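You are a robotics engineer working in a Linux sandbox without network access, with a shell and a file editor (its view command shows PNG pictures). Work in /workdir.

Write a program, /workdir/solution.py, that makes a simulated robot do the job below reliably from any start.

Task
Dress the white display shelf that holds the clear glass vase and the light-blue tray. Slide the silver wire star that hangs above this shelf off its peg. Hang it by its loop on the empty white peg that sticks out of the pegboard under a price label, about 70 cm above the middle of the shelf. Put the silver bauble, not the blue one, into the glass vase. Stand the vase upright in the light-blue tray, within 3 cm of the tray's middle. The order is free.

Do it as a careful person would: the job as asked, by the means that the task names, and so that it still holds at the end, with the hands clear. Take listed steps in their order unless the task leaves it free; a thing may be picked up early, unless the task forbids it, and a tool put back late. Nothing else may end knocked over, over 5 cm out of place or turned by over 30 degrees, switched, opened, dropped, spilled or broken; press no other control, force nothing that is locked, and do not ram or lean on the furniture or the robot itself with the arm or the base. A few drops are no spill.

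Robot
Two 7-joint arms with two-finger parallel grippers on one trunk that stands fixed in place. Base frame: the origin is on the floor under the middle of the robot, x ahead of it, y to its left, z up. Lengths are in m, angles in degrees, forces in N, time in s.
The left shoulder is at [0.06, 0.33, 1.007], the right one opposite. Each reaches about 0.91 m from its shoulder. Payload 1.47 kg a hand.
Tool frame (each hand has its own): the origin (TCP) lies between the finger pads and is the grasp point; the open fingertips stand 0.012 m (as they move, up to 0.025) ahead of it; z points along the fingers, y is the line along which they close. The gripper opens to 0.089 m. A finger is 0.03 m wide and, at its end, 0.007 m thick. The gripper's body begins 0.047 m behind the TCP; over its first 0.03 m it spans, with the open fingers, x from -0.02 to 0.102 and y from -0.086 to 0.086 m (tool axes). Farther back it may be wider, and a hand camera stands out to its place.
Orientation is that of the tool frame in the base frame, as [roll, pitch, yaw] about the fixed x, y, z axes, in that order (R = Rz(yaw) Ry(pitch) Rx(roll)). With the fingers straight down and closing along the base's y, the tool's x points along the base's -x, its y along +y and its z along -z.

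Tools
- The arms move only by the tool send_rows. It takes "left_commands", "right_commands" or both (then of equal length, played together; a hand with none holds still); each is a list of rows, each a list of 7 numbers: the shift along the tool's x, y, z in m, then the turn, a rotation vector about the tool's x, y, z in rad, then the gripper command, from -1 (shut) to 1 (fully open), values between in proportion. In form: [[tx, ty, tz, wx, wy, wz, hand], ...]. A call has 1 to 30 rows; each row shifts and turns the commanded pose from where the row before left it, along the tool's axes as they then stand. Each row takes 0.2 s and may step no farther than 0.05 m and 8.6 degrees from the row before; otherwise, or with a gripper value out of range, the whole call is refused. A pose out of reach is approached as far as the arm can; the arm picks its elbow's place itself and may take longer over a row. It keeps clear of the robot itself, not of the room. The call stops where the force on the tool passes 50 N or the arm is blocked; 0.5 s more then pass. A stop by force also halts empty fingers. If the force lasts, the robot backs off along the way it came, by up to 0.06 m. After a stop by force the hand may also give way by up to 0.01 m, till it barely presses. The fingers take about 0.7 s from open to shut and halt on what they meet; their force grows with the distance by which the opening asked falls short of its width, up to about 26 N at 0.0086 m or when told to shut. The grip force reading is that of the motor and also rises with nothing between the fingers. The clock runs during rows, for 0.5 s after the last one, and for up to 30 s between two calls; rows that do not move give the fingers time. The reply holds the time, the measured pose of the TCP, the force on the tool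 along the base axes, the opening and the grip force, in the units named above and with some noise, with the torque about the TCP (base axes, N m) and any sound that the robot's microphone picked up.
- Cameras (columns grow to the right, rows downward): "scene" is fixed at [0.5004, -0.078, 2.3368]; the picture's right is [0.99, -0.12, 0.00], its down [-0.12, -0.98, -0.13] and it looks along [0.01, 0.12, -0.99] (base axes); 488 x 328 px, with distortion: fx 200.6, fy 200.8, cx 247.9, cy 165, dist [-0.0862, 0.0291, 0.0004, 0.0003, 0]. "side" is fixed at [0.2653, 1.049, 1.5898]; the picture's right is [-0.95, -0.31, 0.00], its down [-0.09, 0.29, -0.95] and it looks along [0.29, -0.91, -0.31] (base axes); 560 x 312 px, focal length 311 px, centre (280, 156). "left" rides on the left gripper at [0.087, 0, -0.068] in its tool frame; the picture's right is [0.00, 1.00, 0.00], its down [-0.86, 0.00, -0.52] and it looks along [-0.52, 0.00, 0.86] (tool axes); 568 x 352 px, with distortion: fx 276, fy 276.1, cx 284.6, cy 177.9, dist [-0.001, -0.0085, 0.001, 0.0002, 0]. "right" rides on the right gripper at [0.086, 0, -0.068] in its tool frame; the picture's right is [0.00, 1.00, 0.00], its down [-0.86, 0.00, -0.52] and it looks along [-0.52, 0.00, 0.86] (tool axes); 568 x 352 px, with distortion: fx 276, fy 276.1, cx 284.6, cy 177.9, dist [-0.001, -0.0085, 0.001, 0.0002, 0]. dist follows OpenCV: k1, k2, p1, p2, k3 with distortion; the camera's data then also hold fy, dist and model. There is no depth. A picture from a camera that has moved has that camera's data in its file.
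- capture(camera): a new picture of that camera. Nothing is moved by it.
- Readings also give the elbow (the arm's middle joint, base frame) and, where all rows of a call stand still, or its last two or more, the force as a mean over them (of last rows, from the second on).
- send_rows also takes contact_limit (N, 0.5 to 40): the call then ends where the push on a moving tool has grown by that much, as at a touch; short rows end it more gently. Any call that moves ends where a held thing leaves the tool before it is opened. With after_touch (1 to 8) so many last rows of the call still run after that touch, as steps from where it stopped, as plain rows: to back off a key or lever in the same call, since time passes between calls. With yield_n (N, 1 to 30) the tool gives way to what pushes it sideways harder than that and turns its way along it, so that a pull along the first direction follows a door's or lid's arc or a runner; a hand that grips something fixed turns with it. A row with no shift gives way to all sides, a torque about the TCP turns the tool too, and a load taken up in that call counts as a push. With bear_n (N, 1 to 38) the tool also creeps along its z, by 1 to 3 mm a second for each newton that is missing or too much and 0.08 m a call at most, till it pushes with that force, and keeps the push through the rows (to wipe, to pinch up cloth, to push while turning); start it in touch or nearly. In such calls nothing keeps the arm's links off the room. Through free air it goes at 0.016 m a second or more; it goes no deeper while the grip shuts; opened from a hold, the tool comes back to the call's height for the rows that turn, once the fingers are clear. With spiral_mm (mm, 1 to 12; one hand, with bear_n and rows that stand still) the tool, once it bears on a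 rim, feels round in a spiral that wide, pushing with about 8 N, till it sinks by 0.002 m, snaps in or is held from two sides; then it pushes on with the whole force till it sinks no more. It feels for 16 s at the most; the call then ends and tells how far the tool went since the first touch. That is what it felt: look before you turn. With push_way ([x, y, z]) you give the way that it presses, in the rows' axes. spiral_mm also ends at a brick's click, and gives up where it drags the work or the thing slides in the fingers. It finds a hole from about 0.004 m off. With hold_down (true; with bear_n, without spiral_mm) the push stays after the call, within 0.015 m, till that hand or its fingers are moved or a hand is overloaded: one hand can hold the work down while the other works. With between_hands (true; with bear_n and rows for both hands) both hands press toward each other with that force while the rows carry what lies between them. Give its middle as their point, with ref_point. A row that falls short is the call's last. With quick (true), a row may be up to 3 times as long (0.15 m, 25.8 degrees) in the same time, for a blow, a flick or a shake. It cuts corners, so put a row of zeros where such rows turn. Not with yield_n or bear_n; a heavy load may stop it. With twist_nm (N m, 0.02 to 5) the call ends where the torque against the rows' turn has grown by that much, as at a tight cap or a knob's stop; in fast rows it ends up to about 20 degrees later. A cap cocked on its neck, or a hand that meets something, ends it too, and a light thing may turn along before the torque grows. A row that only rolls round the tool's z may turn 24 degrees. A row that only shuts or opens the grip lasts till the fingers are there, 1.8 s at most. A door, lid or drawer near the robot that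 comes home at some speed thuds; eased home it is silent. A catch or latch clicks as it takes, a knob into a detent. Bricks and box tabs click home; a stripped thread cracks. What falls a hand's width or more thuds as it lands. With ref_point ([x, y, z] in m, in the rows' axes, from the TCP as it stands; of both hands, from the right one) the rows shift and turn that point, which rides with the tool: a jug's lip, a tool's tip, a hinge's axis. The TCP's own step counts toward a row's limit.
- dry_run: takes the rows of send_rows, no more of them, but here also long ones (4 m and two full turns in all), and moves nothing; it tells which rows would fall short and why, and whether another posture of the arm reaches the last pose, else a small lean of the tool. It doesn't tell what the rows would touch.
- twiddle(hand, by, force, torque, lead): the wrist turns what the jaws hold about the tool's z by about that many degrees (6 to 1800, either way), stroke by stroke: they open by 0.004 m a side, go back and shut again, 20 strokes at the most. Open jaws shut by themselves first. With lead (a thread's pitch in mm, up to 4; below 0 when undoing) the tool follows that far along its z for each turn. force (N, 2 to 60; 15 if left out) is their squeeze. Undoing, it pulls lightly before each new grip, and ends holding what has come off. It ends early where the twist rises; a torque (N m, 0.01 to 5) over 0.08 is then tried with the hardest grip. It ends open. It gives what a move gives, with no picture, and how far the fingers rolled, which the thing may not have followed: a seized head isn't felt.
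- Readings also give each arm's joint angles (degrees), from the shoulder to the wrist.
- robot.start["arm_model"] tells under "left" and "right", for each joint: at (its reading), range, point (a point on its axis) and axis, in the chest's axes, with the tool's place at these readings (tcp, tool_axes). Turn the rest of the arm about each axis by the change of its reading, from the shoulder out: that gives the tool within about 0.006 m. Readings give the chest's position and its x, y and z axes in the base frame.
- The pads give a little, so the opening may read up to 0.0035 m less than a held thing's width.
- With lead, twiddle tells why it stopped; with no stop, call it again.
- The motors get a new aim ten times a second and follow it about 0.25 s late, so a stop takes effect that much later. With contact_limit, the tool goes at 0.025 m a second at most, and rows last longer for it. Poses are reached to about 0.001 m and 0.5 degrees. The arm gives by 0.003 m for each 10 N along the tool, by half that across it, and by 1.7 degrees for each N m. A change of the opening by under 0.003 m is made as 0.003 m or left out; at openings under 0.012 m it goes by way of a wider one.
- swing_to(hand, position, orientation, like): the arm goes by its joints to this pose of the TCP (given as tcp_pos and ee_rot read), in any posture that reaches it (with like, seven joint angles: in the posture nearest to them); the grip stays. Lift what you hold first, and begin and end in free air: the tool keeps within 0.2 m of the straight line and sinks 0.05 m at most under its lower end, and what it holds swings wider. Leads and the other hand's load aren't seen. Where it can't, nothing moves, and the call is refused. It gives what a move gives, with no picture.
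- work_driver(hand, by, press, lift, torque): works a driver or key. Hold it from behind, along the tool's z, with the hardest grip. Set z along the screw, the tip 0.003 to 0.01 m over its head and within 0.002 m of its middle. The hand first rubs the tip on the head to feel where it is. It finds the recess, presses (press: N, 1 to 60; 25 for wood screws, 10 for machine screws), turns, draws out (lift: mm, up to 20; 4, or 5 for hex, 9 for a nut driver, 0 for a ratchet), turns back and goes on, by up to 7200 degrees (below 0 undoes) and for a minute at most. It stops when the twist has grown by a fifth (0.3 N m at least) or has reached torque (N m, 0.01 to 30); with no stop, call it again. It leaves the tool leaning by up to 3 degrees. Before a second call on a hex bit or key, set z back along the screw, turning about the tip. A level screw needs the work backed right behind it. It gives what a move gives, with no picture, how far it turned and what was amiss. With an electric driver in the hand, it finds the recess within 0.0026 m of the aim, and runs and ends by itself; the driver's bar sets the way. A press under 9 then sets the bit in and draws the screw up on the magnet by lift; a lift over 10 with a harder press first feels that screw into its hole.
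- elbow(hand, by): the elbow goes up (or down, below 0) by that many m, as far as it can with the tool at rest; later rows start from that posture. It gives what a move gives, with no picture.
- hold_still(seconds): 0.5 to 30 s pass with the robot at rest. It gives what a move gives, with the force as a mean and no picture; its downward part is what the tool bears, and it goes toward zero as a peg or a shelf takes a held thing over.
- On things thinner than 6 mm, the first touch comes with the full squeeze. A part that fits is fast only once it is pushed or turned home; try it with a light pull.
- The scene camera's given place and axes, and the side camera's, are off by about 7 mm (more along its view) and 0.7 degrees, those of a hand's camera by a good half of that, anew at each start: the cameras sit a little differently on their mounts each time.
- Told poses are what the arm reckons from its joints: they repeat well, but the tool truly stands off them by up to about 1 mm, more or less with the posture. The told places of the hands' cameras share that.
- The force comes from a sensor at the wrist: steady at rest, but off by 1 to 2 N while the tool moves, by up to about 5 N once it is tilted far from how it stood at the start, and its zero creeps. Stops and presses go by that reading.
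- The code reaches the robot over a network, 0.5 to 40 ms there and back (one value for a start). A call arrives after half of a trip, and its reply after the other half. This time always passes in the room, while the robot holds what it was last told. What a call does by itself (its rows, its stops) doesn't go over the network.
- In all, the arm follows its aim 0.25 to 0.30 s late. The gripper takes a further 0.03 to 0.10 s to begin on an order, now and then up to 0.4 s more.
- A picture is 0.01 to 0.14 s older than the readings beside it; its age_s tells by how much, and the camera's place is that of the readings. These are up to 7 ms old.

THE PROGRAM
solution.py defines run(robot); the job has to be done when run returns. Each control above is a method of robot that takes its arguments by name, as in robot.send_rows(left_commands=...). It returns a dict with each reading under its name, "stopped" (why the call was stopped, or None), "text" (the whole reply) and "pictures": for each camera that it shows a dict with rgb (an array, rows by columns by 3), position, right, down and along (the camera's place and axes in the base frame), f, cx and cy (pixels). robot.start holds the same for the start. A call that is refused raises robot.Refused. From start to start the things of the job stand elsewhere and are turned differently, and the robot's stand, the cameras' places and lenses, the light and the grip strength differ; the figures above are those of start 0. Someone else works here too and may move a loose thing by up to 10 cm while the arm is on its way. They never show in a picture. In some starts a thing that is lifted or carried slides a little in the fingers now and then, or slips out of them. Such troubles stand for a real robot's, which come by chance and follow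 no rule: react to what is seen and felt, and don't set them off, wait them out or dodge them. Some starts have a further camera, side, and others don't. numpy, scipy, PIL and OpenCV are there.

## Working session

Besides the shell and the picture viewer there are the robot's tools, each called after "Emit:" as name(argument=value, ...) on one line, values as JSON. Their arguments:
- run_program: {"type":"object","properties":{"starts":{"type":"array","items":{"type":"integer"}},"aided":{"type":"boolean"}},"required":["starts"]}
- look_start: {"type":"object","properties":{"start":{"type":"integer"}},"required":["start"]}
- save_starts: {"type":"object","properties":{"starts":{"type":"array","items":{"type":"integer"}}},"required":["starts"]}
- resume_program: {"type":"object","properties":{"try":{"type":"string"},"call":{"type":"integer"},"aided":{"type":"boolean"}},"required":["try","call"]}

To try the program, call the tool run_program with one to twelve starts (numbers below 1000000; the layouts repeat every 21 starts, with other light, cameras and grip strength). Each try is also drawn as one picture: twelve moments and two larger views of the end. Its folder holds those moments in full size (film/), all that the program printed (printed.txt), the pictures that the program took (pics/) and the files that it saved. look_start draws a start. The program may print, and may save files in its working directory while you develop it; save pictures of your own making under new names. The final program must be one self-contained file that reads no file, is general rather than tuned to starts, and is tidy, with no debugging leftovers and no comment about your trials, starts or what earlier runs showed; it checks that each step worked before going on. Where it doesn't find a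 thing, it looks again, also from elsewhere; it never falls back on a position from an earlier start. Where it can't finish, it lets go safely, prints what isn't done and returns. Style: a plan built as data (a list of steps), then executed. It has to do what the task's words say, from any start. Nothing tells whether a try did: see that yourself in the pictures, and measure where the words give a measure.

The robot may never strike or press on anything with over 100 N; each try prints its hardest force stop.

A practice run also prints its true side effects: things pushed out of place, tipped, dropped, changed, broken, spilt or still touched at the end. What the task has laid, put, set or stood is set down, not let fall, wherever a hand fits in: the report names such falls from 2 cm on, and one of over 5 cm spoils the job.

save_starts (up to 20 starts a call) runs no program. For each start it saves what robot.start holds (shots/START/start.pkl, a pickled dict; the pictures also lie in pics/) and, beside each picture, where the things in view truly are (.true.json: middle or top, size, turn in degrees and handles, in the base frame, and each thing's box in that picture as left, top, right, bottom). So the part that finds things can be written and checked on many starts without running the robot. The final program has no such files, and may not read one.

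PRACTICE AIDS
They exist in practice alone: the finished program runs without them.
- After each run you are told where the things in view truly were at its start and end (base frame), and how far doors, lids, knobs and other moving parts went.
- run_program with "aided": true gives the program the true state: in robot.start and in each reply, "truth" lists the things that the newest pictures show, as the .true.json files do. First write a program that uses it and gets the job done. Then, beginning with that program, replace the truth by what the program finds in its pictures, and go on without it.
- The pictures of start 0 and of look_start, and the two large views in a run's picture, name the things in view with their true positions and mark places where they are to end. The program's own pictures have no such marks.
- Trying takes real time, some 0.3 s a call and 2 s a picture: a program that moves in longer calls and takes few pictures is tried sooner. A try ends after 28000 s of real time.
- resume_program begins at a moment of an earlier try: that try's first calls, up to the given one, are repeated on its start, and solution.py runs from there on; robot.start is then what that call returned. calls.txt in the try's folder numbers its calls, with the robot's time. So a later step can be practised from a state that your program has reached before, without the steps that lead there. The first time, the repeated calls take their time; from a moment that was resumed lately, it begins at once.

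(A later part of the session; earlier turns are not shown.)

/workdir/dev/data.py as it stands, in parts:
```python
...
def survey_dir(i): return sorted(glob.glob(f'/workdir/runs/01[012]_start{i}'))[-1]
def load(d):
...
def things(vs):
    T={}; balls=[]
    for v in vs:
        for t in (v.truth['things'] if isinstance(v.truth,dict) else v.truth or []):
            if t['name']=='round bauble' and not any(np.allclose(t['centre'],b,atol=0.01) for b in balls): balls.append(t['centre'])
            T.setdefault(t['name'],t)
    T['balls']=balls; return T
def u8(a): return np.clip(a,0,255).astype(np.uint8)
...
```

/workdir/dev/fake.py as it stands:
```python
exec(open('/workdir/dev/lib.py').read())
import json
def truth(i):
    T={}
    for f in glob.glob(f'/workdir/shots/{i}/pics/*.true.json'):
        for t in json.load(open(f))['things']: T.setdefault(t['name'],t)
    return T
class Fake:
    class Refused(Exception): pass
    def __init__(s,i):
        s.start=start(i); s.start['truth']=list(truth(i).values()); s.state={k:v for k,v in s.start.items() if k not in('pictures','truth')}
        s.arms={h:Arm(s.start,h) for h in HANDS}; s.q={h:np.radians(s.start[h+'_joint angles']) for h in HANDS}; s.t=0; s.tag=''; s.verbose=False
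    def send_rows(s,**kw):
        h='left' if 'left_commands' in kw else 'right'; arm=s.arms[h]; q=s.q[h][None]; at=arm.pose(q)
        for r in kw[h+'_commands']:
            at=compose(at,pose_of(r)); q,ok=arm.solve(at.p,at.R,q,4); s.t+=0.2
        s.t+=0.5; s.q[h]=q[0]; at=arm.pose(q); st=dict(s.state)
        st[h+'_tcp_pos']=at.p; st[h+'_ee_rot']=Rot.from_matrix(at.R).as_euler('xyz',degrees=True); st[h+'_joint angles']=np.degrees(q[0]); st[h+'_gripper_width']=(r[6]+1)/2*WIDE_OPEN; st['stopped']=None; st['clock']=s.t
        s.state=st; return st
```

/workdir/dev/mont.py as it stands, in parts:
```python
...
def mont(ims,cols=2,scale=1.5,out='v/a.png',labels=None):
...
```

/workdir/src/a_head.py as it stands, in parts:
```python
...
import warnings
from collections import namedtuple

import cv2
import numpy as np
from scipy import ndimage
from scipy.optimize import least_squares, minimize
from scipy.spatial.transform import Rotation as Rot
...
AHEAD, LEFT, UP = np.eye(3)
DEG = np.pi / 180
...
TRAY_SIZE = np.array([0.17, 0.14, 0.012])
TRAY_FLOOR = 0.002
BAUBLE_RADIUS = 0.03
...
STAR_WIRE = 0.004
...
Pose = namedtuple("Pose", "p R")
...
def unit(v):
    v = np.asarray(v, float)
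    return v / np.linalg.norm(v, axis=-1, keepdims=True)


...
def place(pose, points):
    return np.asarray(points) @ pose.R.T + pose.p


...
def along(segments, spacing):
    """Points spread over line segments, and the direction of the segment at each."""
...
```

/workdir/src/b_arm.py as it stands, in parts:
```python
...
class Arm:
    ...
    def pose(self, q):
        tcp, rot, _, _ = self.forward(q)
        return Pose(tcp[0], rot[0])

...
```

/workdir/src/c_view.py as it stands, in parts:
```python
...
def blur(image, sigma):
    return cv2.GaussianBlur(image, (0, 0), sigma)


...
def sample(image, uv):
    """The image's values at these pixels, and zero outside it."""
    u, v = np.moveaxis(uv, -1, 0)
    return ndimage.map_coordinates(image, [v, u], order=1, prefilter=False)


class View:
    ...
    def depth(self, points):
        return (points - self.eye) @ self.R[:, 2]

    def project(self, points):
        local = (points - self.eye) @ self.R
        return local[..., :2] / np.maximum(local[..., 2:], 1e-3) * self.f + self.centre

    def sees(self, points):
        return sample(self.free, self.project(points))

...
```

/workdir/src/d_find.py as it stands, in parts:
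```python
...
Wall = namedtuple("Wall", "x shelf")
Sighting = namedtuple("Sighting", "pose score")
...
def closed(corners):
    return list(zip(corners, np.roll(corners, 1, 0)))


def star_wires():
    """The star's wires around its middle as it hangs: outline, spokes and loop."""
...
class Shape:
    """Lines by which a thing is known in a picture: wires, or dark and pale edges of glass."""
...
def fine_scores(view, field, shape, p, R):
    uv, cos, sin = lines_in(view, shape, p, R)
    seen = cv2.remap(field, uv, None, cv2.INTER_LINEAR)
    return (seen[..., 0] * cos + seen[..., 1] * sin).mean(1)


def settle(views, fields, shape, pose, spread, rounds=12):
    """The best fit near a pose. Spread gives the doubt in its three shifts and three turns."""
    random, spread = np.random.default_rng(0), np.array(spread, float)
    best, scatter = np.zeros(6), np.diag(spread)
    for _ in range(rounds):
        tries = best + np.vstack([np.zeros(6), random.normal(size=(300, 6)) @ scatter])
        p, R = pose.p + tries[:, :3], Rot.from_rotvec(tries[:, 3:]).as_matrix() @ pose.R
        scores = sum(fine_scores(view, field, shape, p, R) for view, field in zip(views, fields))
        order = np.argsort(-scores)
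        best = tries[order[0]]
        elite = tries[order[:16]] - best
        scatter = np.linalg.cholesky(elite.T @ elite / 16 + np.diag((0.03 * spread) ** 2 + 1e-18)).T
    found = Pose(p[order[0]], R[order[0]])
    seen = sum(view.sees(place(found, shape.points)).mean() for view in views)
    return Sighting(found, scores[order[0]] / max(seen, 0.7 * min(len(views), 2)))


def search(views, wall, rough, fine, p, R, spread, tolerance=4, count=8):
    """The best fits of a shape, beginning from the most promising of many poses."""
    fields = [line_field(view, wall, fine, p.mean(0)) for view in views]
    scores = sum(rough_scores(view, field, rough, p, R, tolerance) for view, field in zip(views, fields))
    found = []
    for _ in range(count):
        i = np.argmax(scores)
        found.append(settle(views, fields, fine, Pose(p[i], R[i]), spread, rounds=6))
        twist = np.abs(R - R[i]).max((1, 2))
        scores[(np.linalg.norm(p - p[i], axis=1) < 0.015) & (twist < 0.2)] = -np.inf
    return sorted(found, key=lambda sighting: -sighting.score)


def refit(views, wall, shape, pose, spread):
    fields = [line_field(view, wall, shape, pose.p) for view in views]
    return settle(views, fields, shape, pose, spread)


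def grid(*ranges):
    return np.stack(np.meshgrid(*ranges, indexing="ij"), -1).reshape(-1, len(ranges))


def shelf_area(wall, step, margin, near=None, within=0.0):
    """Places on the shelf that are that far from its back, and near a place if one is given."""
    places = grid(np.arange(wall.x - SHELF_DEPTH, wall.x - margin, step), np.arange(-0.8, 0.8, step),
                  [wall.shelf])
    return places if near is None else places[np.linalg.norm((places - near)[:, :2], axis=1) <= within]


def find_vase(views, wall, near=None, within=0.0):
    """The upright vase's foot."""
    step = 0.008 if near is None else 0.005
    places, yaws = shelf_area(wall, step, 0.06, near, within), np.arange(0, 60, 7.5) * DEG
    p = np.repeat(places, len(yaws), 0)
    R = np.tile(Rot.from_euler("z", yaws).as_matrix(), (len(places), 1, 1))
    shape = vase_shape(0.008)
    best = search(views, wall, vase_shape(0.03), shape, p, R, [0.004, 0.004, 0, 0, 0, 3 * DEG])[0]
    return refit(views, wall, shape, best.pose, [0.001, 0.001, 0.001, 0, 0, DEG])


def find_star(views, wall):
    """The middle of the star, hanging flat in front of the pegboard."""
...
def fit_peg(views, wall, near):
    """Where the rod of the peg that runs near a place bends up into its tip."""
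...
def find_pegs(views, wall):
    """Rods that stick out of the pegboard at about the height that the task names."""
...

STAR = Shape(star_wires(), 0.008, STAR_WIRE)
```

View /workdir/v/a.png

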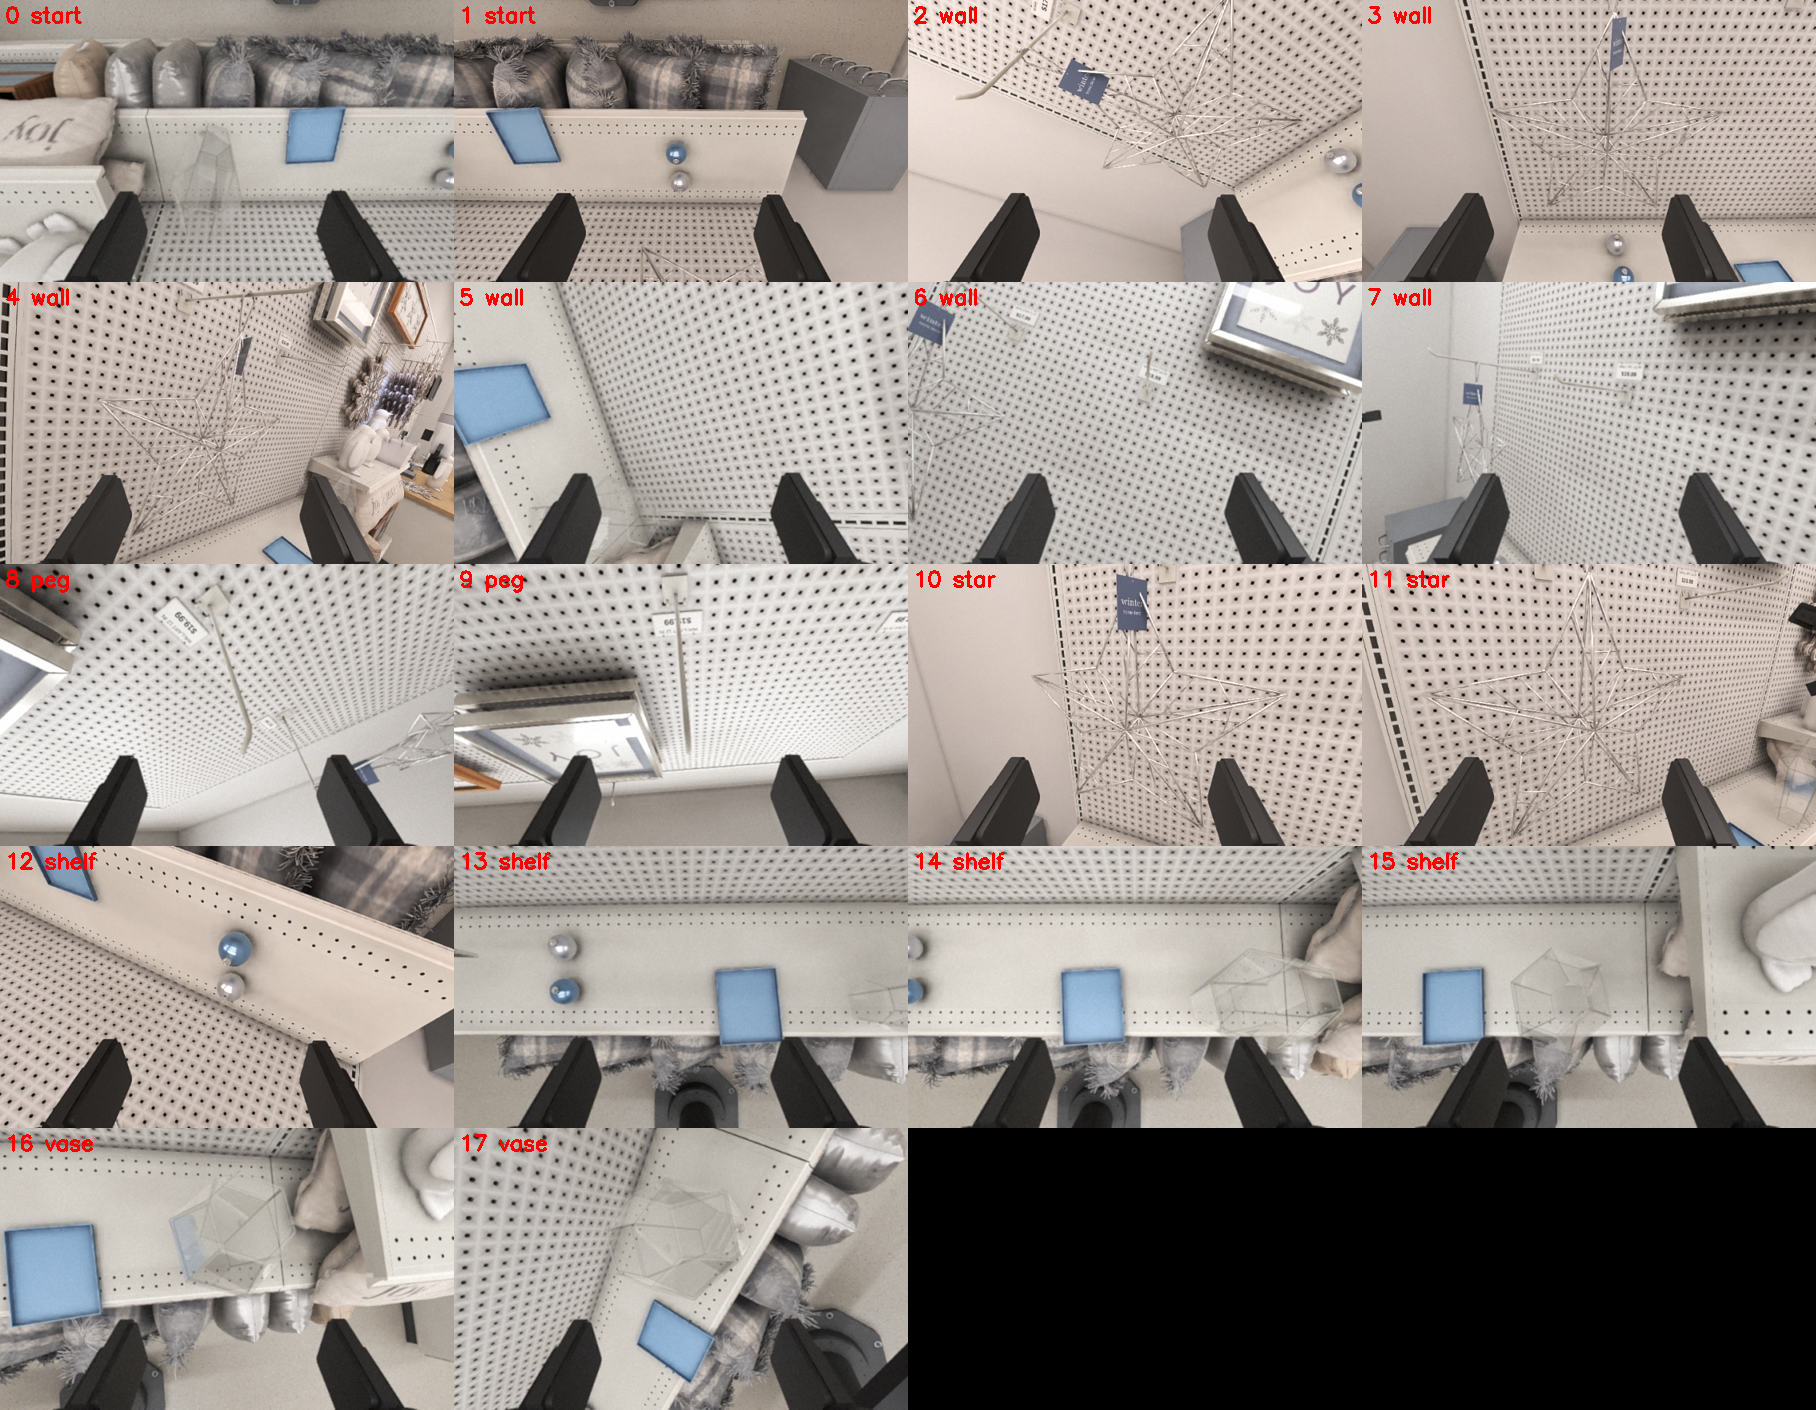

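```bash
cd /workdir; cat > dev/u6.py <<'E'
exec(open('/workdir/dev/data.py').read())
def serr(s,c): return '%s %s s%.2f'%(((s.pose.p-c)*1000).round().astype(int),np.degrees(Rot.from_matrix(s.pose.R).as_rotvec()).round(1),s.score)
for i in range(21):
    vs,m,b=load(survey_dir(i)); T=things(vs); wall=Wall(b[0],0.76); c=np.array(T['wire star']['centre'])-0.0515*UP; t0=time.time()
    wl=[v for v in vs if v.tag=='wall' and v.hand=='left']
    s=find_star(wl,wall); t1=time.time()
    s2=refit([v for v in vs if v.tag=='star'],wall,STAR,s.pose,[0.003]*3+[DEG]*3)
    print(i,len(wl),serr(s,c),'|',serr(s2,c),'%.1f %.1f'%(t1-t0,time.time()-t1),flush=True)
E
python3 dev/u6.py
```

```text
0 3 [ 1 -2 -1] [ 0.8  0.1 -0.1] s0.67 | [ 0 -1 -1] [0.8 0.1 0.1] s0.81 1.9 0.4
1 3 [1 0 0] [ 0.7  0.1 -0.1] s0.54 | [ 1 -1  0] [0.9 0.1 0.1] s0.62 1.9 0.3
2 3 [1 0 0] [ 1.1 -0.1  0.1] s0.65 | [1 0 0] [ 1.1 -0.   0.1] s0.78 1.9 0.3
3 3 [ 0  0 -1] [ 0.8  0.1 -0.1] s0.65 | [-2  0 -1] [1.  0.2 0.2] s0.78 1.9 0.3
4 3 [ 0  1 -1] [ 0.8 -0.1 -0.1] s0.58 | [ 0  0 -1] [ 0.9 -0.1 -0.2] s0.72 1.8 0.3
5 3 [ 1  1 -1] [1.  0.  0.1] s0.64 | [ 1  1 -1] [1.  0.1 0. ] s0.74 1.8 0.3
6 3 [ 0  1 -1] [ 1.  -0.1 -0.1] s0.66 | [ 1  1 -1] [ 1.  -0.1 -0. ] s0.76 1.8 0.4
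7 3 [0 1 0] [ 1.  -0.1 -0. ] s0.56 | [ 1  1 -1] [ 1.1 -0.1 -0.1] s0.67 1.8 0.3
8 3 [ 0  1 -1] [ 0.9 -0.   0. ] s0.60 | [ 0  1 -1] [ 0.9  0.1 -0. ] s0.75 1.8 0.4
9 3 [1 0 0] [ 0.9 -0.1 -0.1] s0.66 | [ 2 -1 -1] [ 1.  -0.1 -0. ] s0.71 2.0 0.4
10 3 [0 1 0] [ 0.9  0.1 -0.2] s0.59 | [1 1 0] [ 1.1 -0.1  0.1] s0.73 2.1 0.4
11 3 [1 1 0] [ 0.9 -0.1 -0.2] s0.67 | [1 1 0] [ 1.  -0.2 -0.1] s0.76 2.1 0.4
12 3 [2 1 1] [0.8 0.1 0. ] s0.56 | [1 1 1] [1.  0.1 0.1] s0.69 1.9 0.3
13 3 [ 1  0 -1] [1.  0.  0.2] s0.65 | [ 0  1 -1] [ 0.9 -0.1  0.3] s0.76 1.8 0.3
14 3 [ 2  1 -1] [ 1.  -0.   0.2] s0.60 | [ 2  1 -1] [0.9 0.2 0.1] s0.75 1.7 0.3
15 3 [1 2 0] [ 0.8 -0.1 -0.3] s0.64 | [ 2  1 -1] [ 1.1 -0.1 -0.1] s0.77 1.7 0.3
16 3 [1 1 1] [ 0.9 -0.1  0. ] s0.63 | [0 1 1] [ 1.  -0.1 -0. ] s0.78 1.9 0.4
17 3 [ 2 -1  0] [1.  0.1 0.1] s0.61 | [1 0 1] [ 1.  -0.1  0.2] s0.72 2.0 0.4
18 3 [0 1 0] [ 0.9 -0.2 -0. ] s0.60 | [ 1  1 -1] [1.  0.  0.2] s0.72 1.8 0.4
19 3 [ 2 -1  0] [ 0.9 -0.1 -0.1] s0.60 | [ 2 -1  0] [ 0.9  0.1 -0. ] s0.72 1.9 0.4
20 3 [0 0 0] [ 0.9 -0.3  0. ] s0.65 | [ 1 -1  0] [ 1.  -0.2  0. ] s0.80 2.0 0.4
```

```bash
cd /workdir; cat > dev/u7.py <<'E'
exec(open('/workdir/dev/data.py').read())
for i in range(21):
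    vs,m,b=load(survey_dir(i)); T=things(vs); wall=Wall(b[0],0.76); pg=np.array(T['picture peg']['top']); t0=time.time()
    wr=[v for v in vs if v.tag=='wall' and v.hand=='right']
    bend=pg+[-0.11,0,-0.0035]
    F=find_pegs([v for v in vs if v.tag=='wall'],wall); t1=time.time()
    s=fit_peg([v for v in vs if v.tag=='peg'],wall,F[0].pose.p if abs(F[0].pose.p[1]-pg[1])<0.1 else F[1].pose.p); t2=time.time()
    c=np.array(T['wire star']['centre'])-0.0515*UP
    s2=fit_peg([v for v in vs if v.tag in('wall','star') and v.hand=='left'],wall,c+0.2605*UP)
    print(i,'X %.2f'%b[0],[v.eye.round(2).tolist() for v in wr] if len(wr)<3 else '',' '.join('%s s%.2f'%(((f.pose.p-bend)[1:]*1000).round().astype(int),f.score) for f in F[:4]),'|',((s.pose.p-bend)*1000).round(1),'%.2f'%s.score,'|',((s2.pose.p-[pg[0]+0.11,c[1],c[2]])*1000).round(1),'%.2f'%s2.score,'%.1f %.1f'%(t1-t0,t2-t1),flush=True)
E
python3 dev/u7.py
```

```text
0 X 0.80  [395  29] s1.32 [392  29] s1.12 [0 0] s1.02 [11  0] s0.94 | [-69.  398.8  29. ] 1.04 | [-191.5    0.1  260.1] 1.08 1.0 0.2
1 X 0.80  [396  31] s1.25 [-1  0] s0.99 [-8  0] s0.80 [28  0] s0.64 | [-0.5  0.1  0. ] 1.37 | [-113.7  -22.8  270.9] 0.74 1.1 0.3
2 X 0.80  [396  29] s1.17 [1 0] s1.13 [403  31] s0.94 [608 103] s0.77 | [-0.3  0.  -0.3] 1.43 | [-309.4    1.3  260.1] 1.10 1.1 0.3
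3 X 0.80  [396  29] s1.27 [ 1 -1] s1.03 [11 -1] s1.00 [25 -2] s0.77 | [-0.7 -0.4 -0. ] 1.43 | [-311.1    0.4  259.5] 1.07 1.0 0.2
4 X 0.70  [403  32] s1.55 [403  32] s1.55 [14 -1] s1.17 [15 -1] s1.17 | [-53.5 436.2  37.7] 1.03 | [-313.6   -0.5  260. ] 0.92 1.0 0.3
5 X 0.80  [397  28] s1.28 [397  28] s1.28 [399  28] s1.16 [ 1 -1] s1.09 | [-65.  407.5  29.6] 1.02 | [-177.1    1.6  259.1] 0.82 1.0 0.2
6 X 0.75 [[0.26, -0.2, 1.32], [0.27, -0.32, 1.45]] [-2 -1] s1.43 [-2 -1] s1.43 [394  29] s1.33 [-12   0] s1.31 | [-0.7  0.1 -0.8] 1.39 | [-175.6   -0.8  259.7] 1.09 0.8 0.3
7 X 0.75 [[0.26, -0.2, 1.32], [0.27, -0.32, 1.45]] [ 5 -1] s1.18 [11 -1] s1.15 [395  29] s1.03 [24 -1] s0.95 | [-2.2  1.  -1.1] 1.38 | [-103.1   -0.1  260.5] 0.85 0.8 0.2
8 X 0.70 [[0.22, -0.2, 1.34], [0.2, -0.3, 1.47]] [11 -1] s1.48 [10 -1] s1.48 [19 -1] s1.48 [ 1 -1] s1.46 | [16.3 22.2  7.9] 0.86 | [-309.4    0.6  259.3] 0.97 0.8 0.2
9 X 0.75  [395  31] s1.24 [-1  1] s1.04 [9 0] s0.88 [403  33] s0.86 | [-0.6 -1.5  1.4] 1.39 | [-310.7    0.7  260.7] 1.02 1.1 0.2
10 X 0.70  [393  30] s1.28 [393  30] s1.28 [0 0] s1.09 [11 -1] s1.07 | [-64.5 409.2  33. ] 1.03 | [-250.7    1.3  260.5] 0.95 1.0 0.2
11 X 0.75 [[0.26, -0.2, 1.32], [0.27, -0.32, 1.45]] [2 0] s1.32 [2 0] s1.32 [13  0] s1.22 [396  30] s1.21 | [-2.8 -1.9  0.4] 1.40 | [-311.     0.8  261.1] 1.03 0.8 0.3
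12 X 0.90  [393  31] s1.18 [0 0] s1.09 [-12   1] s0.82 [-15   1] s0.80 | [-1.3  0.6  1.9] 1.41 | [-174.    -2.2  262.3] 0.94 1.0 0.2
13 X 0.80  [396  30] s1.13 [5 1] s1.07 [405  33] s0.98 [7 0] s0.94 | [-3.   2.1 -0.1] 1.43 | [-191.1    0.8  261.3] 1.06 1.0 0.2
14 X 0.75  [400  30] s1.37 [400  30] s1.37 [396  29] s1.29 [ 2 -1] s1.25 | [  5.6 409.3  31.3] 0.97 | [-170.5    1.5  259.5] 0.95 1.0 0.3
15 X 0.75 [[0.26, -0.2, 1.32], [0.27, -0.31, 1.44]] [-5 -1] s1.26 [-5 -1] s1.26 [393  29] s1.19 [ 9 -2] s1.06 | [ 0.4  0.  -2. ] 1.40 | [-313.9   -2.2  259.8] 1.02 0.9 0.2
16 X 0.85  [398  30] s1.17 [2 1] s0.97 [2 1] s0.97 [405  33] s0.97 | [-2.1 -0.2  0.7] 1.39 | [-308.7    3.4  260.9] 1.07 1.0 0.3
17 X 0.80  [396  30] s1.24 [2 1] s1.08 [403  33] s0.98 [-10   1] s0.84 | [-0.8  0.8  0.8] 1.44 | [-189.7    1.1  261. ] 1.07 1.0 0.2
18 X 0.75  [397  29] s1.23 [467  61] s0.81 [465  60] s0.80 [45 -6] s0.79 | [121.5 480.   57.8] 0.07 | [-190.2    2.1  260.1] 0.98 1.0 0.2
19 X 0.75 [[0.26, -0.19, 1.33], [0.26, -0.32, 1.46]] [-5  1] s1.22 [-2  1] s1.21 [396  31] s1.17 [10  1] s1.11 | [-1.3  0.6  0.3] 1.44 | [-309.7    0.6  261. ] 1.00 0.8 0.2
20 X 0.80  [394  29] s1.27 [1 0] s1.14 [403  32] s1.07 [386  27] s0.91 | [-1.6  0.6  0.2] 1.43 | [-198.4   -0.8  260.5] 1.03 1.0 0.3
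```

```bash
cd /workdir; cat > dev/u8.py <<'E'
exec(open('/workdir/dev/data.py').read())
ims=[];lab=[]
for i in range(21):
    vs,m,b=load(survey_dir(i)); T=things(vs); c=np.array(T['balls'][0])*[1,1,0]+0.79*UP
    k=0
    for v in sorted(vs,key=lambda v:np.linalg.norm(v.eye-c)):
        if v.tag in('shelf','start') and v.sees(c[None])[0]>0.9 and k<2:
            u,w=v.project(c); r=0.07*v.f/v.depth(c)
            ims.append(cv2.resize(cv2.getRectSubPix(u8(v.rgb),(int(2*r),int(2*r)),(float(u),float(w))),(200,200),interpolation=cv2.INTER_CUBIC)); lab.append(f'{i}'); k+=1
mont(ims,9,1,labels=lab)
E
python3 dev/u8.py
```

```text
(no output)
```

View /workdir/v/a.png

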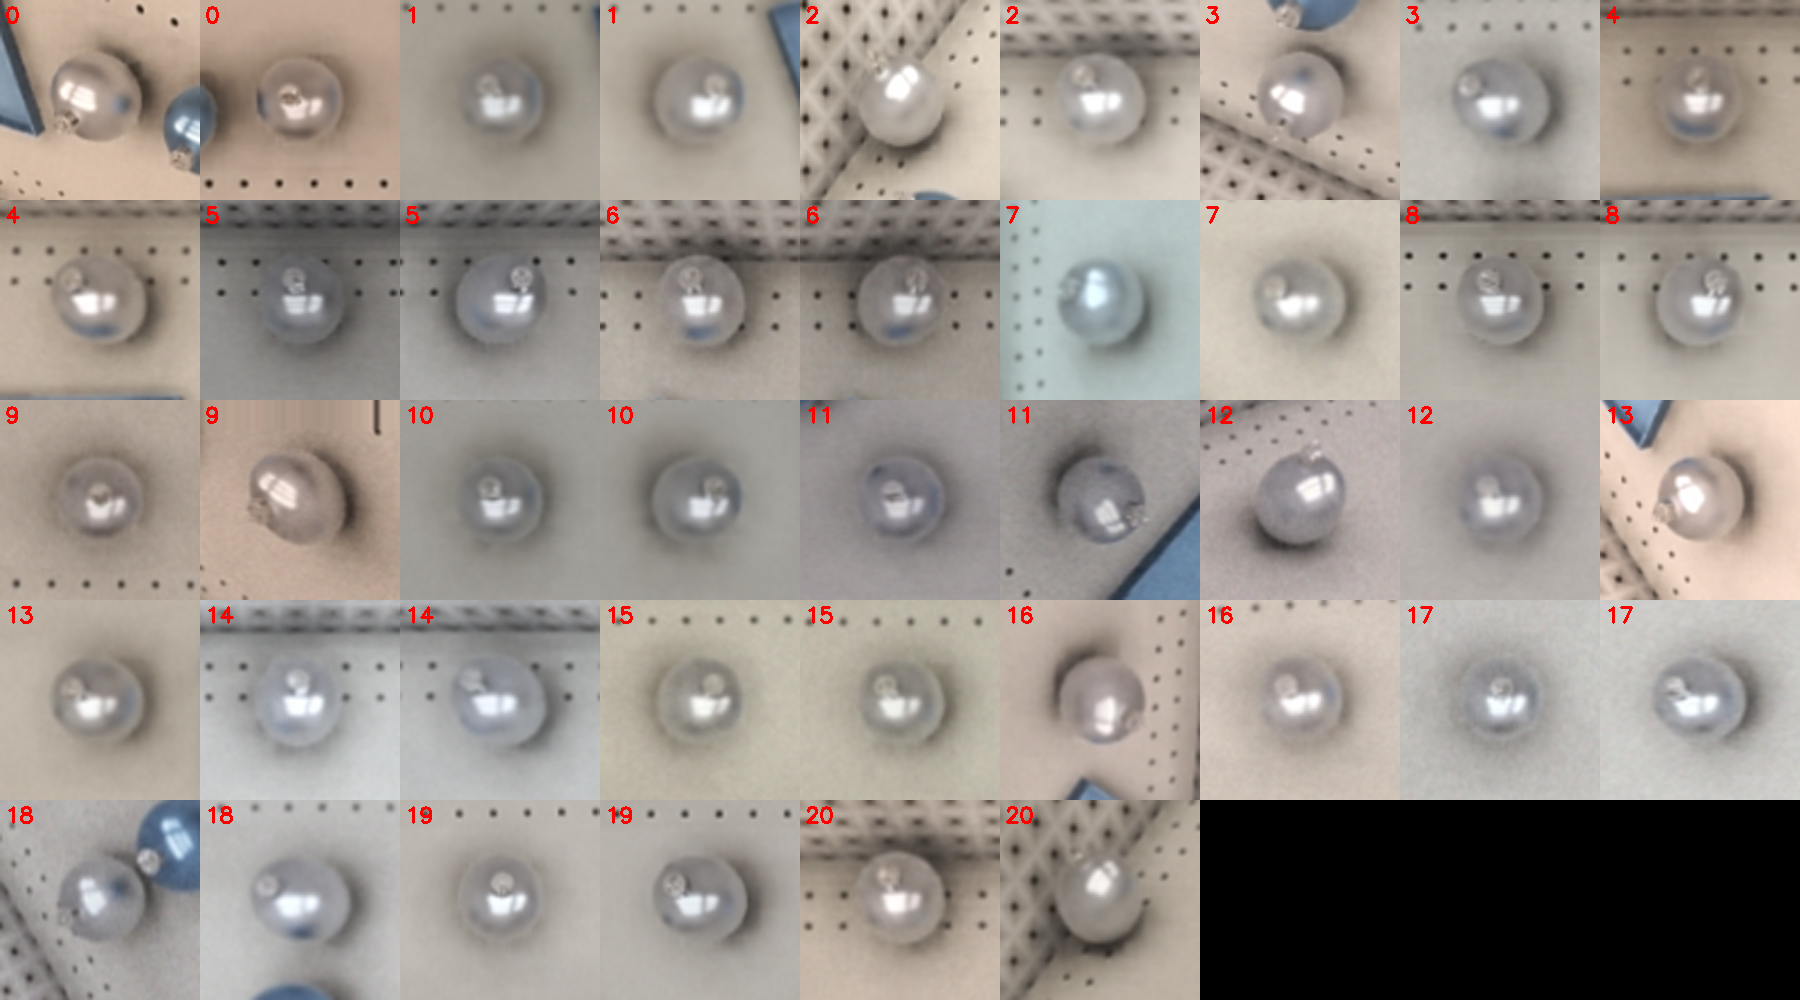

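```bash
cd /workdir; cat > dev/u8.py <<'E'
exec(open('/workdir/dev/data.py').read())
ims=[];lab=[]
for i in range(21):
    vs,m,b=load(survey_dir(i)); T=things(vs); c=np.array(T['balls'][0])*[1,1,0]+0.79*UP
    k=0
    for v in sorted(vs,key=lambda v:np.linalg.norm(v.eye-c)):
        if v.tag in('shelf','start') and v.sees(c[None])[0]>0.9 and k<2:
            u,w=v.project(c); r=0.07*v.f/v.depth(c)
            L=np.log(blur(v.rgb,1.0).clip(10)); t=L[...,2]-0.5*(L[...,0]+L[...,1]); t-=np.median(t[v.gray>0.7*v.level])
            ims.append(cv2.resize(cv2.getRectSubPix(u8(100+t*1000),(int(2*r),int(2*r)),(float(u),float(w))),(200,200),interpolation=cv2.INTER_CUBIC)); lab.append(f'{i}'); k+=1
mont(ims,9,0.8,labels=lab)
E
python3 dev/u8.py
```

```text
(no output)
```

View /workdir/v/a.png

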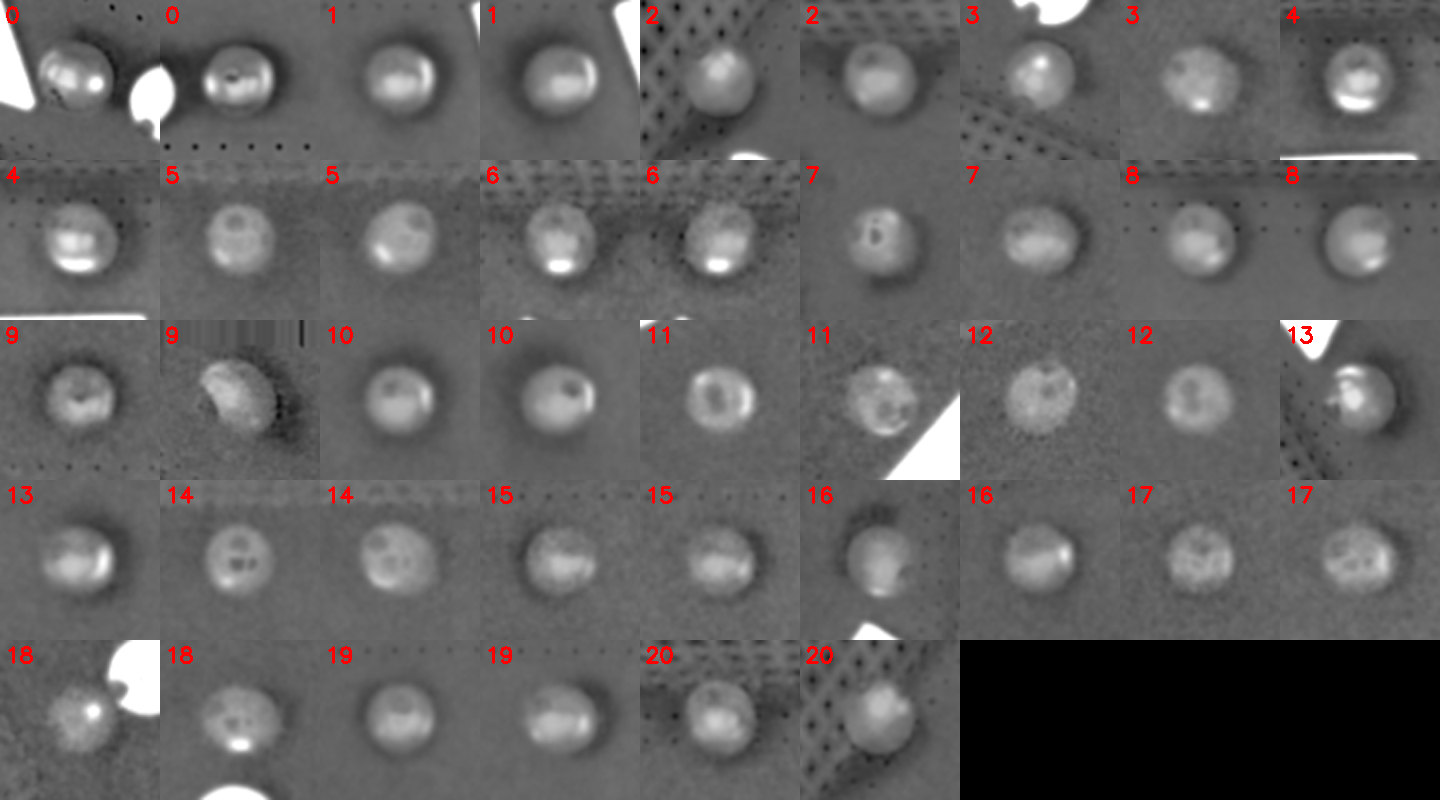

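```bash
cd /workdir; python3 - <<'E'
s=open('src/d_find.py').read()
old=s[s.index('def settle('):s.index('def search(')]
new='''def climb(score, pose, spread, rounds=12):
    """The best pose near a given one. Spread gives the doubt in its three shifts and three turns."""
    random, spread = np.random.default_rng(0), np.array(spread, float)
    best, scatter = np.zeros(6), np.diag(spread)
    for _ in range(rounds):
        tries = best + np.vstack([np.zeros(6), random.normal(size=(300, 6)) @ scatter])
        p, R = pose.p + tries[:, :3], Rot.from_rotvec(tries[:, 3:]).as_matrix() @ pose.R
        scores = score(p, R)
        order = np.argsort(-scores)
        best = tries[order[0]]
        elite = tries[order[:16]] - best
        scatter = np.linalg.cholesky(elite.T @ elite / 16 + np.diag((0.03 * spread) ** 2 + 1e-18)).T
    return Sighting(Pose(p[order[0]], R[order[0]]), scores[order[0]])


def per_view(total, seen, views):
    """A score summed over views, as a share of what they could have shown."""
    return total / np.maximum(seen, 0.7 * min(len(views), 2))


def settle(views, fields, shape, pose, spread, rounds=12):
    def score(p, R):
        return sum(fine_scores(view, field, shape, p, R) for view, field in zip(views, fields))

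    pose, total = climb(score, pose, spread, rounds)
    seen = sum(view.sees(place(pose, shape.points)).mean() for view in views)
    return Sighting(pose, per_view(total, seen, views))


'''
s=s.replace(old,new)
s=s.replace('''STAR = Shape(star_wires(), 0.008, STAR_WIRE)''','''def tint(view):
    """How much bluer than the shop's white each pixel is."""
    if "tint" not in view.maps:
        red, green, blue = np.moveaxis(np.log(np.maximum(blur(view.rgb, 1.0), 10)), -1, 0)
        excess = blue - (red + green) / 2
        view.maps["tint"] = excess - np.median(excess[view.gray > 0.7 * view.level])
    return view.maps["tint"]


def bauble_outline(view, p, _):
    """Points round the bauble as the view shows it, and the way outward at each."""
    distance = np.linalg.norm(p - view.eye, axis=1)[:, None, None]
    first = unit(np.cross(p - view.eye, view.R[:, 0]))[:, None]
    second = np.cross(unit(p - view.eye)[:, None], first)
    angles = np.arange(32)[:, None] * np.pi / 16
    out = np.cos(angles) * first + np.sin(angles) * second
    return p[:, None] + out * BAUBLE_RADIUS / np.sqrt(1 - (BAUBLE_RADIUS / distance) ** 2), out


def tray_outline(view, p, R):
    """Points round the tray as the view shows it, and the way outward at each."""
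    points, ways = along(closed(TRAY_CORNERS), 0.012)
    points = points @ R.transpose(0, 2, 1) + p[:, None]
    out = np.cross(UP, ways) @ R.transpose(0, 2, 1)
    points[..., 2] += TRAY_SIZE[2] * (((view.eye - points) * out).sum(-1) < 0)
    return points, out


def outline_scores(views, outline, band, contrast, p, R):
    """How clearly the pictures are bluer just inside an outline than just outside it."""
    total = seen = 0
    for view in views:
        points, out = outline(view, p, R)
        inner, outer = view.project(points - band * out), view.project(points + band * out)
        free = sample(view.free, inner) * sample(view.free, outer)
        step = np.tanh((sample(tint(view), inner) - sample(tint(view), outer)) / contrast)
        total, seen = total + (free * step).mean(1), seen + free.mean(1)
    return per_view(total, seen, views)


def blueness(views, points):
    """The mean tint with which the views show each point."""
    total = sum(sample(tint(view) * view.free, view.project(points)) for view in views)
    return total / np.maximum(sum(view.sees(points) for view in views), 0.5)


def find_tray(views, wall, near=None, within=0.0):
    """The middle of the tray's underside."""
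    p, R = upright_poses(shelf_area(wall, 0.012, 0.05, near, within), np.arange(0, 180, 10) * DEG)
    i = np.argmax(outline_scores(views, tray_outline, 0.012, 0.15, p, R))
    pose = Pose(p[i], R[i])
    for band in (0.008, 0.003):
        score = partial(outline_scores, views, tray_outline, band, 0.15)
        pose, clarity = climb(score, pose, [band, band, 0, 0, 0, 10 * band], 5)
    return Sighting(pose, clarity)


def find_baubles(views, places):
    """The silver and the blue bauble that show best with their middles at such places."""
    rough = outline_scores(views, bauble_outline, 0.006, 0.03, places, None)
    score = partial(outline_scores, views, bauble_outline, 0.0025, 0.03)
    found = {colour: Sighting(None, 0.0) for colour in ("silver", "blue")}
    for _ in range(5):
        middle = places[np.argmax(rough)]
        rough[np.linalg.norm(places - middle, axis=1) < BAUBLE_RADIUS] = -np.inf
        ball = climb(score, Pose(middle, np.eye(3)), [0.004, 0.004, 0, 0, 0, 0], 4)
        inside = ball.pose.p + 0.5 * BAUBLE_RADIUS * unit(grid(*[(-1, 1)] * 3))
        colour = "blue" if np.median(blueness(views, inside)) > 0.2 else "silver"
        found[colour] = max(found[colour], ball, key=lambda sighting: sighting.score)
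    return found


STAR = Shape(star_wires(), 0.008, STAR_WIRE)''')
s=s.replace('''    places, yaws = shelf_area(wall, step, 0.06, near, within), np.arange(0, 60, 7.5) * DEG
    p = np.repeat(places, len(yaws), 0)
    R = np.tile(Rot.from_euler("z", yaws).as_matrix(), (len(places), 1, 1))
''','''    p, R = upright_poses(shelf_area(wall, step, 0.06, near, within), np.arange(0, 60, 7.5) * DEG)
''')
s=s.replace('''def find_vase(''','''def upright_poses(places, yaws):
    return (np.repeat(places, len(yaws), 0),
            np.tile(Rot.from_euler("z", yaws).as_matrix(), (len(places), 1, 1)))


def find_vase(''')
open('src/d_find.py','w').write(s)
s=open('src/a_head.py').read()
s=s.replace('from collections import namedtuple\n','from collections import namedtuple\nfrom functools import partial\n').replace('least_squares, minimize','least_squares')
s=s.replace('TRAY_FLOOR =','TRAY_CORNERS = np.array([[1, 1, 0], [-1, 1, 0], [-1, -1, 0], [1, -1, 0]]) * TRAY_SIZE / 2\nTRAY_FLOOR =')
open('src/a_head.py','w').write(s)
E
cat > dev/u9.py <<'E'
exec(open('/workdir/dev/data.py').read())
def terr(s,t): 
    y=np.degrees(np.arctan2(s.pose.R[1,0],s.pose.R[0,0])); return '%s %+.0f° s%.2f'%(((s.pose.p[:2]-t['top'][:2])*1000).round().astype(int),(y-t['yaw']+90)%180-90,s.score)
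def berr(s,B,vs):
    if s.pose is None: return 'none'
    d=[(s.pose.p-b)[:2] for b in B]; k=int(np.argmin(np.linalg.norm(d,axis=1)))
    return 'b%d %s s%.2f t%.2f'%(k,(d[k]*1000).round().astype(int),s.score,np.median(blueness(vs,s.pose.p+0.015*unit(grid(*[(-1,1)]*3)))))
for i in range(21):
    vs,m,b=load(survey_dir(i)); T=things(vs); wall=Wall(b[0],0.76); t=T['weighing tray floor']; t0=time.time()
    sv=[v for v in vs if v.tag=='shelf']; s=find_tray(sv,wall); t1=time.time()
    P=shelf_area(wall,0.008,0.025)+0.03*UP; F=find_baubles(sv,P); t2=time.time()
    far=np.min([np.linalg.norm((P-b)[:,:2],axis=1) for b in [F['silver'].pose.p,F['blue'].pose.p]],0)>0.04
    N=find_baubles(sv,P[far])
    one=[find_tray([v],wall,s.pose.p,0.12) for v in sv]
    print(i,terr(s,t),'|',berr(F['silver'],T['balls'],sv),'|',berr(F['blue'],T['balls'],sv),'| null %.2f %.2f'%(N['silver'].score,N['blue'].score),'%.1f %.1f'%(t1-t0,t2-t1),'|',' '.join(terr(o,t) for o in one if o.score>0.3),flush=True)
E
python3 dev/u9.py
```

```text
0 [ 0 -1] +0° s0.88 | b0 [-1 -1] s0.66 t0.07 | b1 [-2  0] s0.97 t0.33 | null 0.22 0.34 3.0 0.3 | [-3 -4] +0° s0.84 [-1  1] +0° s0.92 [ 0 -1] +0° s0.92 [1 0] +0° s0.91
1 [0 0] -0° s0.86 | b0 [ 0 -1] s0.52 t0.06 | b1 [1 0] s1.00 t0.31 | null 0.00 0.41 2.9 0.3 | [ 6 24] +90° s0.53 [1 1] -0° s0.91 [0 0] -0° s0.92 [ 1 -1] -0° s0.92
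2 [0 0] -1° s0.91 | b0 [ 1 -1] s0.69 t0.05 | b1 [0 2] s0.99 t0.33 | null 0.26 0.45 2.8 0.3 | [1 0] -1° s0.91 [1 0] -1° s0.91 [0 0] -1° s0.91
3 [-2 -1] -1° s0.87 | b0 [-2 -2] s0.63 t0.06 | b1 [-3  0] s0.98 t0.34 | null 0.26 0.36 2.8 0.3 | [-5 -1] -1° s0.63 [-1  0] -1° s0.90 [-2 -1] -0° s0.88 [-1 -2] -1° s0.89
4 [0 1] +1° s0.88 | b0 [1 0] s0.76 t0.06 | b1 [0 0] s0.99 t0.35 | null 0.28 0.35 2.6 0.3 | [-3  0] -0° s0.82 [1 1] +0° s0.92 [0 1] +0° s0.92 [1 2] +1° s0.83
5 [ 0 -1] -0° s0.92 | b0 [ 0 -1] s0.72 t0.06 | b1 [-2  1] s0.98 t0.33 | null 0.22 0.39 2.8 0.4 | [-4  2] -1° s0.58 [1 0] -0° s0.94 [ 1 -1] -1° s0.94 [ 0 -1] -1° s0.94
6 [-1  0] -0° s0.92 | b0 [-1 -1] s0.77 t0.06 | b1 [-2 -1] s0.98 t0.30 | null 0.29 0.39 2.8 0.3 | [-1  0] -0° s0.93 [-1 -1] -0° s0.92 [0 0] -0° s0.93
7 [0 0] -0° s0.89 | b0 [ 0 -1] s0.59 t0.06 | b1 [0 2] s0.99 t0.34 | null 0.30 0.46 2.9 0.3 | [-2  0] -1° s0.56 [0 0] -0° s0.88 [0 0] -0° s0.88 [1 2] -0° s0.79
8 [-1  0] -0° s0.89 | b0 [ 0 -1] s0.68 t0.06 | b1 [-2  1] s0.99 t0.32 | null 0.27 0.43 2.8 0.3 | [-1  0] -0° s0.94 [0 0] -0° s0.92 [ 0 -1] -0° s0.81
9 [-1  0] +0° s0.91 | b0 [ 0 -1] s0.65 t0.05 | b1 [-3 -2] s0.98 t0.33 | null 0.20 0.44 2.8 0.4 | [-1  0] +0° s0.92 [-1 -1] +0° s0.91 [0 0] +0° s0.92
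10 [0 2] -1° s0.89 | b0 [0 1] s0.58 t0.06 | b1 [-1  2] s0.99 t0.32 | null 0.00 0.43 3.2 0.4 | [4 1] -0° s0.32 [0 3] -1° s0.91 [0 1] -1° s0.92 [1 1] -1° s0.93
11 [0 0] -0° s0.90 | b0 [0 0] s0.71 t0.05 | b1 [-2  0] s0.98 t0.33 | null 0.00 0.44 3.3 0.4 | [ 1 -1] -1° s0.83 [ 0 -1] -0° s0.94 [0 0] -0° s0.93 [0 1] -0° s0.93
12 [1 0] +0° s0.88 | b0 [1 0] s0.68 t0.05 | b1 [ 0 -2] s0.99 t0.34 | null 0.00 0.37 3.3 0.4 | [ 0 -1] +0° s0.77 [1 2] -0° s0.93 [1 1] +0° s0.92 [ 2 -1] +0° s0.92
13 [-1  1] +0° s0.76 | b0 [-1  0] s0.64 t0.07 | b1 [-4  1] s0.95 t0.35 | null 0.27 0.43 3.1 0.4 | [-2 -1] +0° s0.87 [0 1] +0° s0.92 [-1  1] +0° s0.73 [-3 10] -0° s0.35
14 [0 1] -0° s0.91 | b0 [0 1] s0.67 t0.05 | b1 [-1  1] s1.00 t0.30 | null 0.23 0.44 3.2 0.4 | [0 1] -0° s0.92 [-1  1] -0° s0.91 [0 1] -0° s0.92 [1 1] -2° s0.50
15 [0 0] -0° s0.88 | b0 [-1 -1] s0.60 t0.05 | b1 [-2  2] s0.99 t0.32 | null 0.00 0.38 3.0 0.4 | [2 0] +1° s0.40 [-1  0] -0° s0.91 [-1  0] -0° s0.91 [0 0] -0° s0.91
16 [1 0] +0° s0.85 | b0 [ 1 -1] s0.63 t0.05 | b1 [1 1] s1.00 t0.32 | null 0.26 0.38 2.8 0.3 | [ 2 -1] -0° s0.84 [1 1] +0° s0.90 [1 0] +0° s0.90 [1 1] -0° s0.77
17 [ 1 -1] -0° s0.92 | b0 [ 1 -1] s0.60 t0.05 | b1 [-1 -2] s0.98 t0.31 | null 0.28 0.38 2.9 0.3 | [1 0] -0° s0.92 [1 0] -0° s0.93 [ 2 -2] -0° s0.92
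18 [ 0 -1] -0° s0.89 | b0 [ 0 -1] s0.60 t0.06 | b1 [-2 -1] s0.98 t0.33 | null 0.20 0.41 3.0 0.4 | [-3  0] -2° s0.51 [ 1 -1] -0° s0.90 [ 0 -1] -0° s0.90 [0 1] +0° s0.91
19 [ 2 -1] +0° s0.90 | b0 [ 1 -1] s0.58 t0.06 | b1 [0 1] s0.98 t0.33 | null 0.17 0.38 3.1 0.4 | [ 3 -6] +1° s0.67 [2 0] +0° s0.93 [ 1 -1] +0° s0.93 [ 2 -1] +0° s0.92
20 [ 1 -2] +0° s0.88 | b0 [ 2 -1] s0.74 t0.05 | b1 [-1  1] s0.99 t0.32 | null 0.00 0.47 3.6 0.4 | [ 1 -5] +0° s0.54 [ 1 -1] +0° s0.91 [ 1 -1] +0° s0.91 [ 1 -1] -0° s0.56
```

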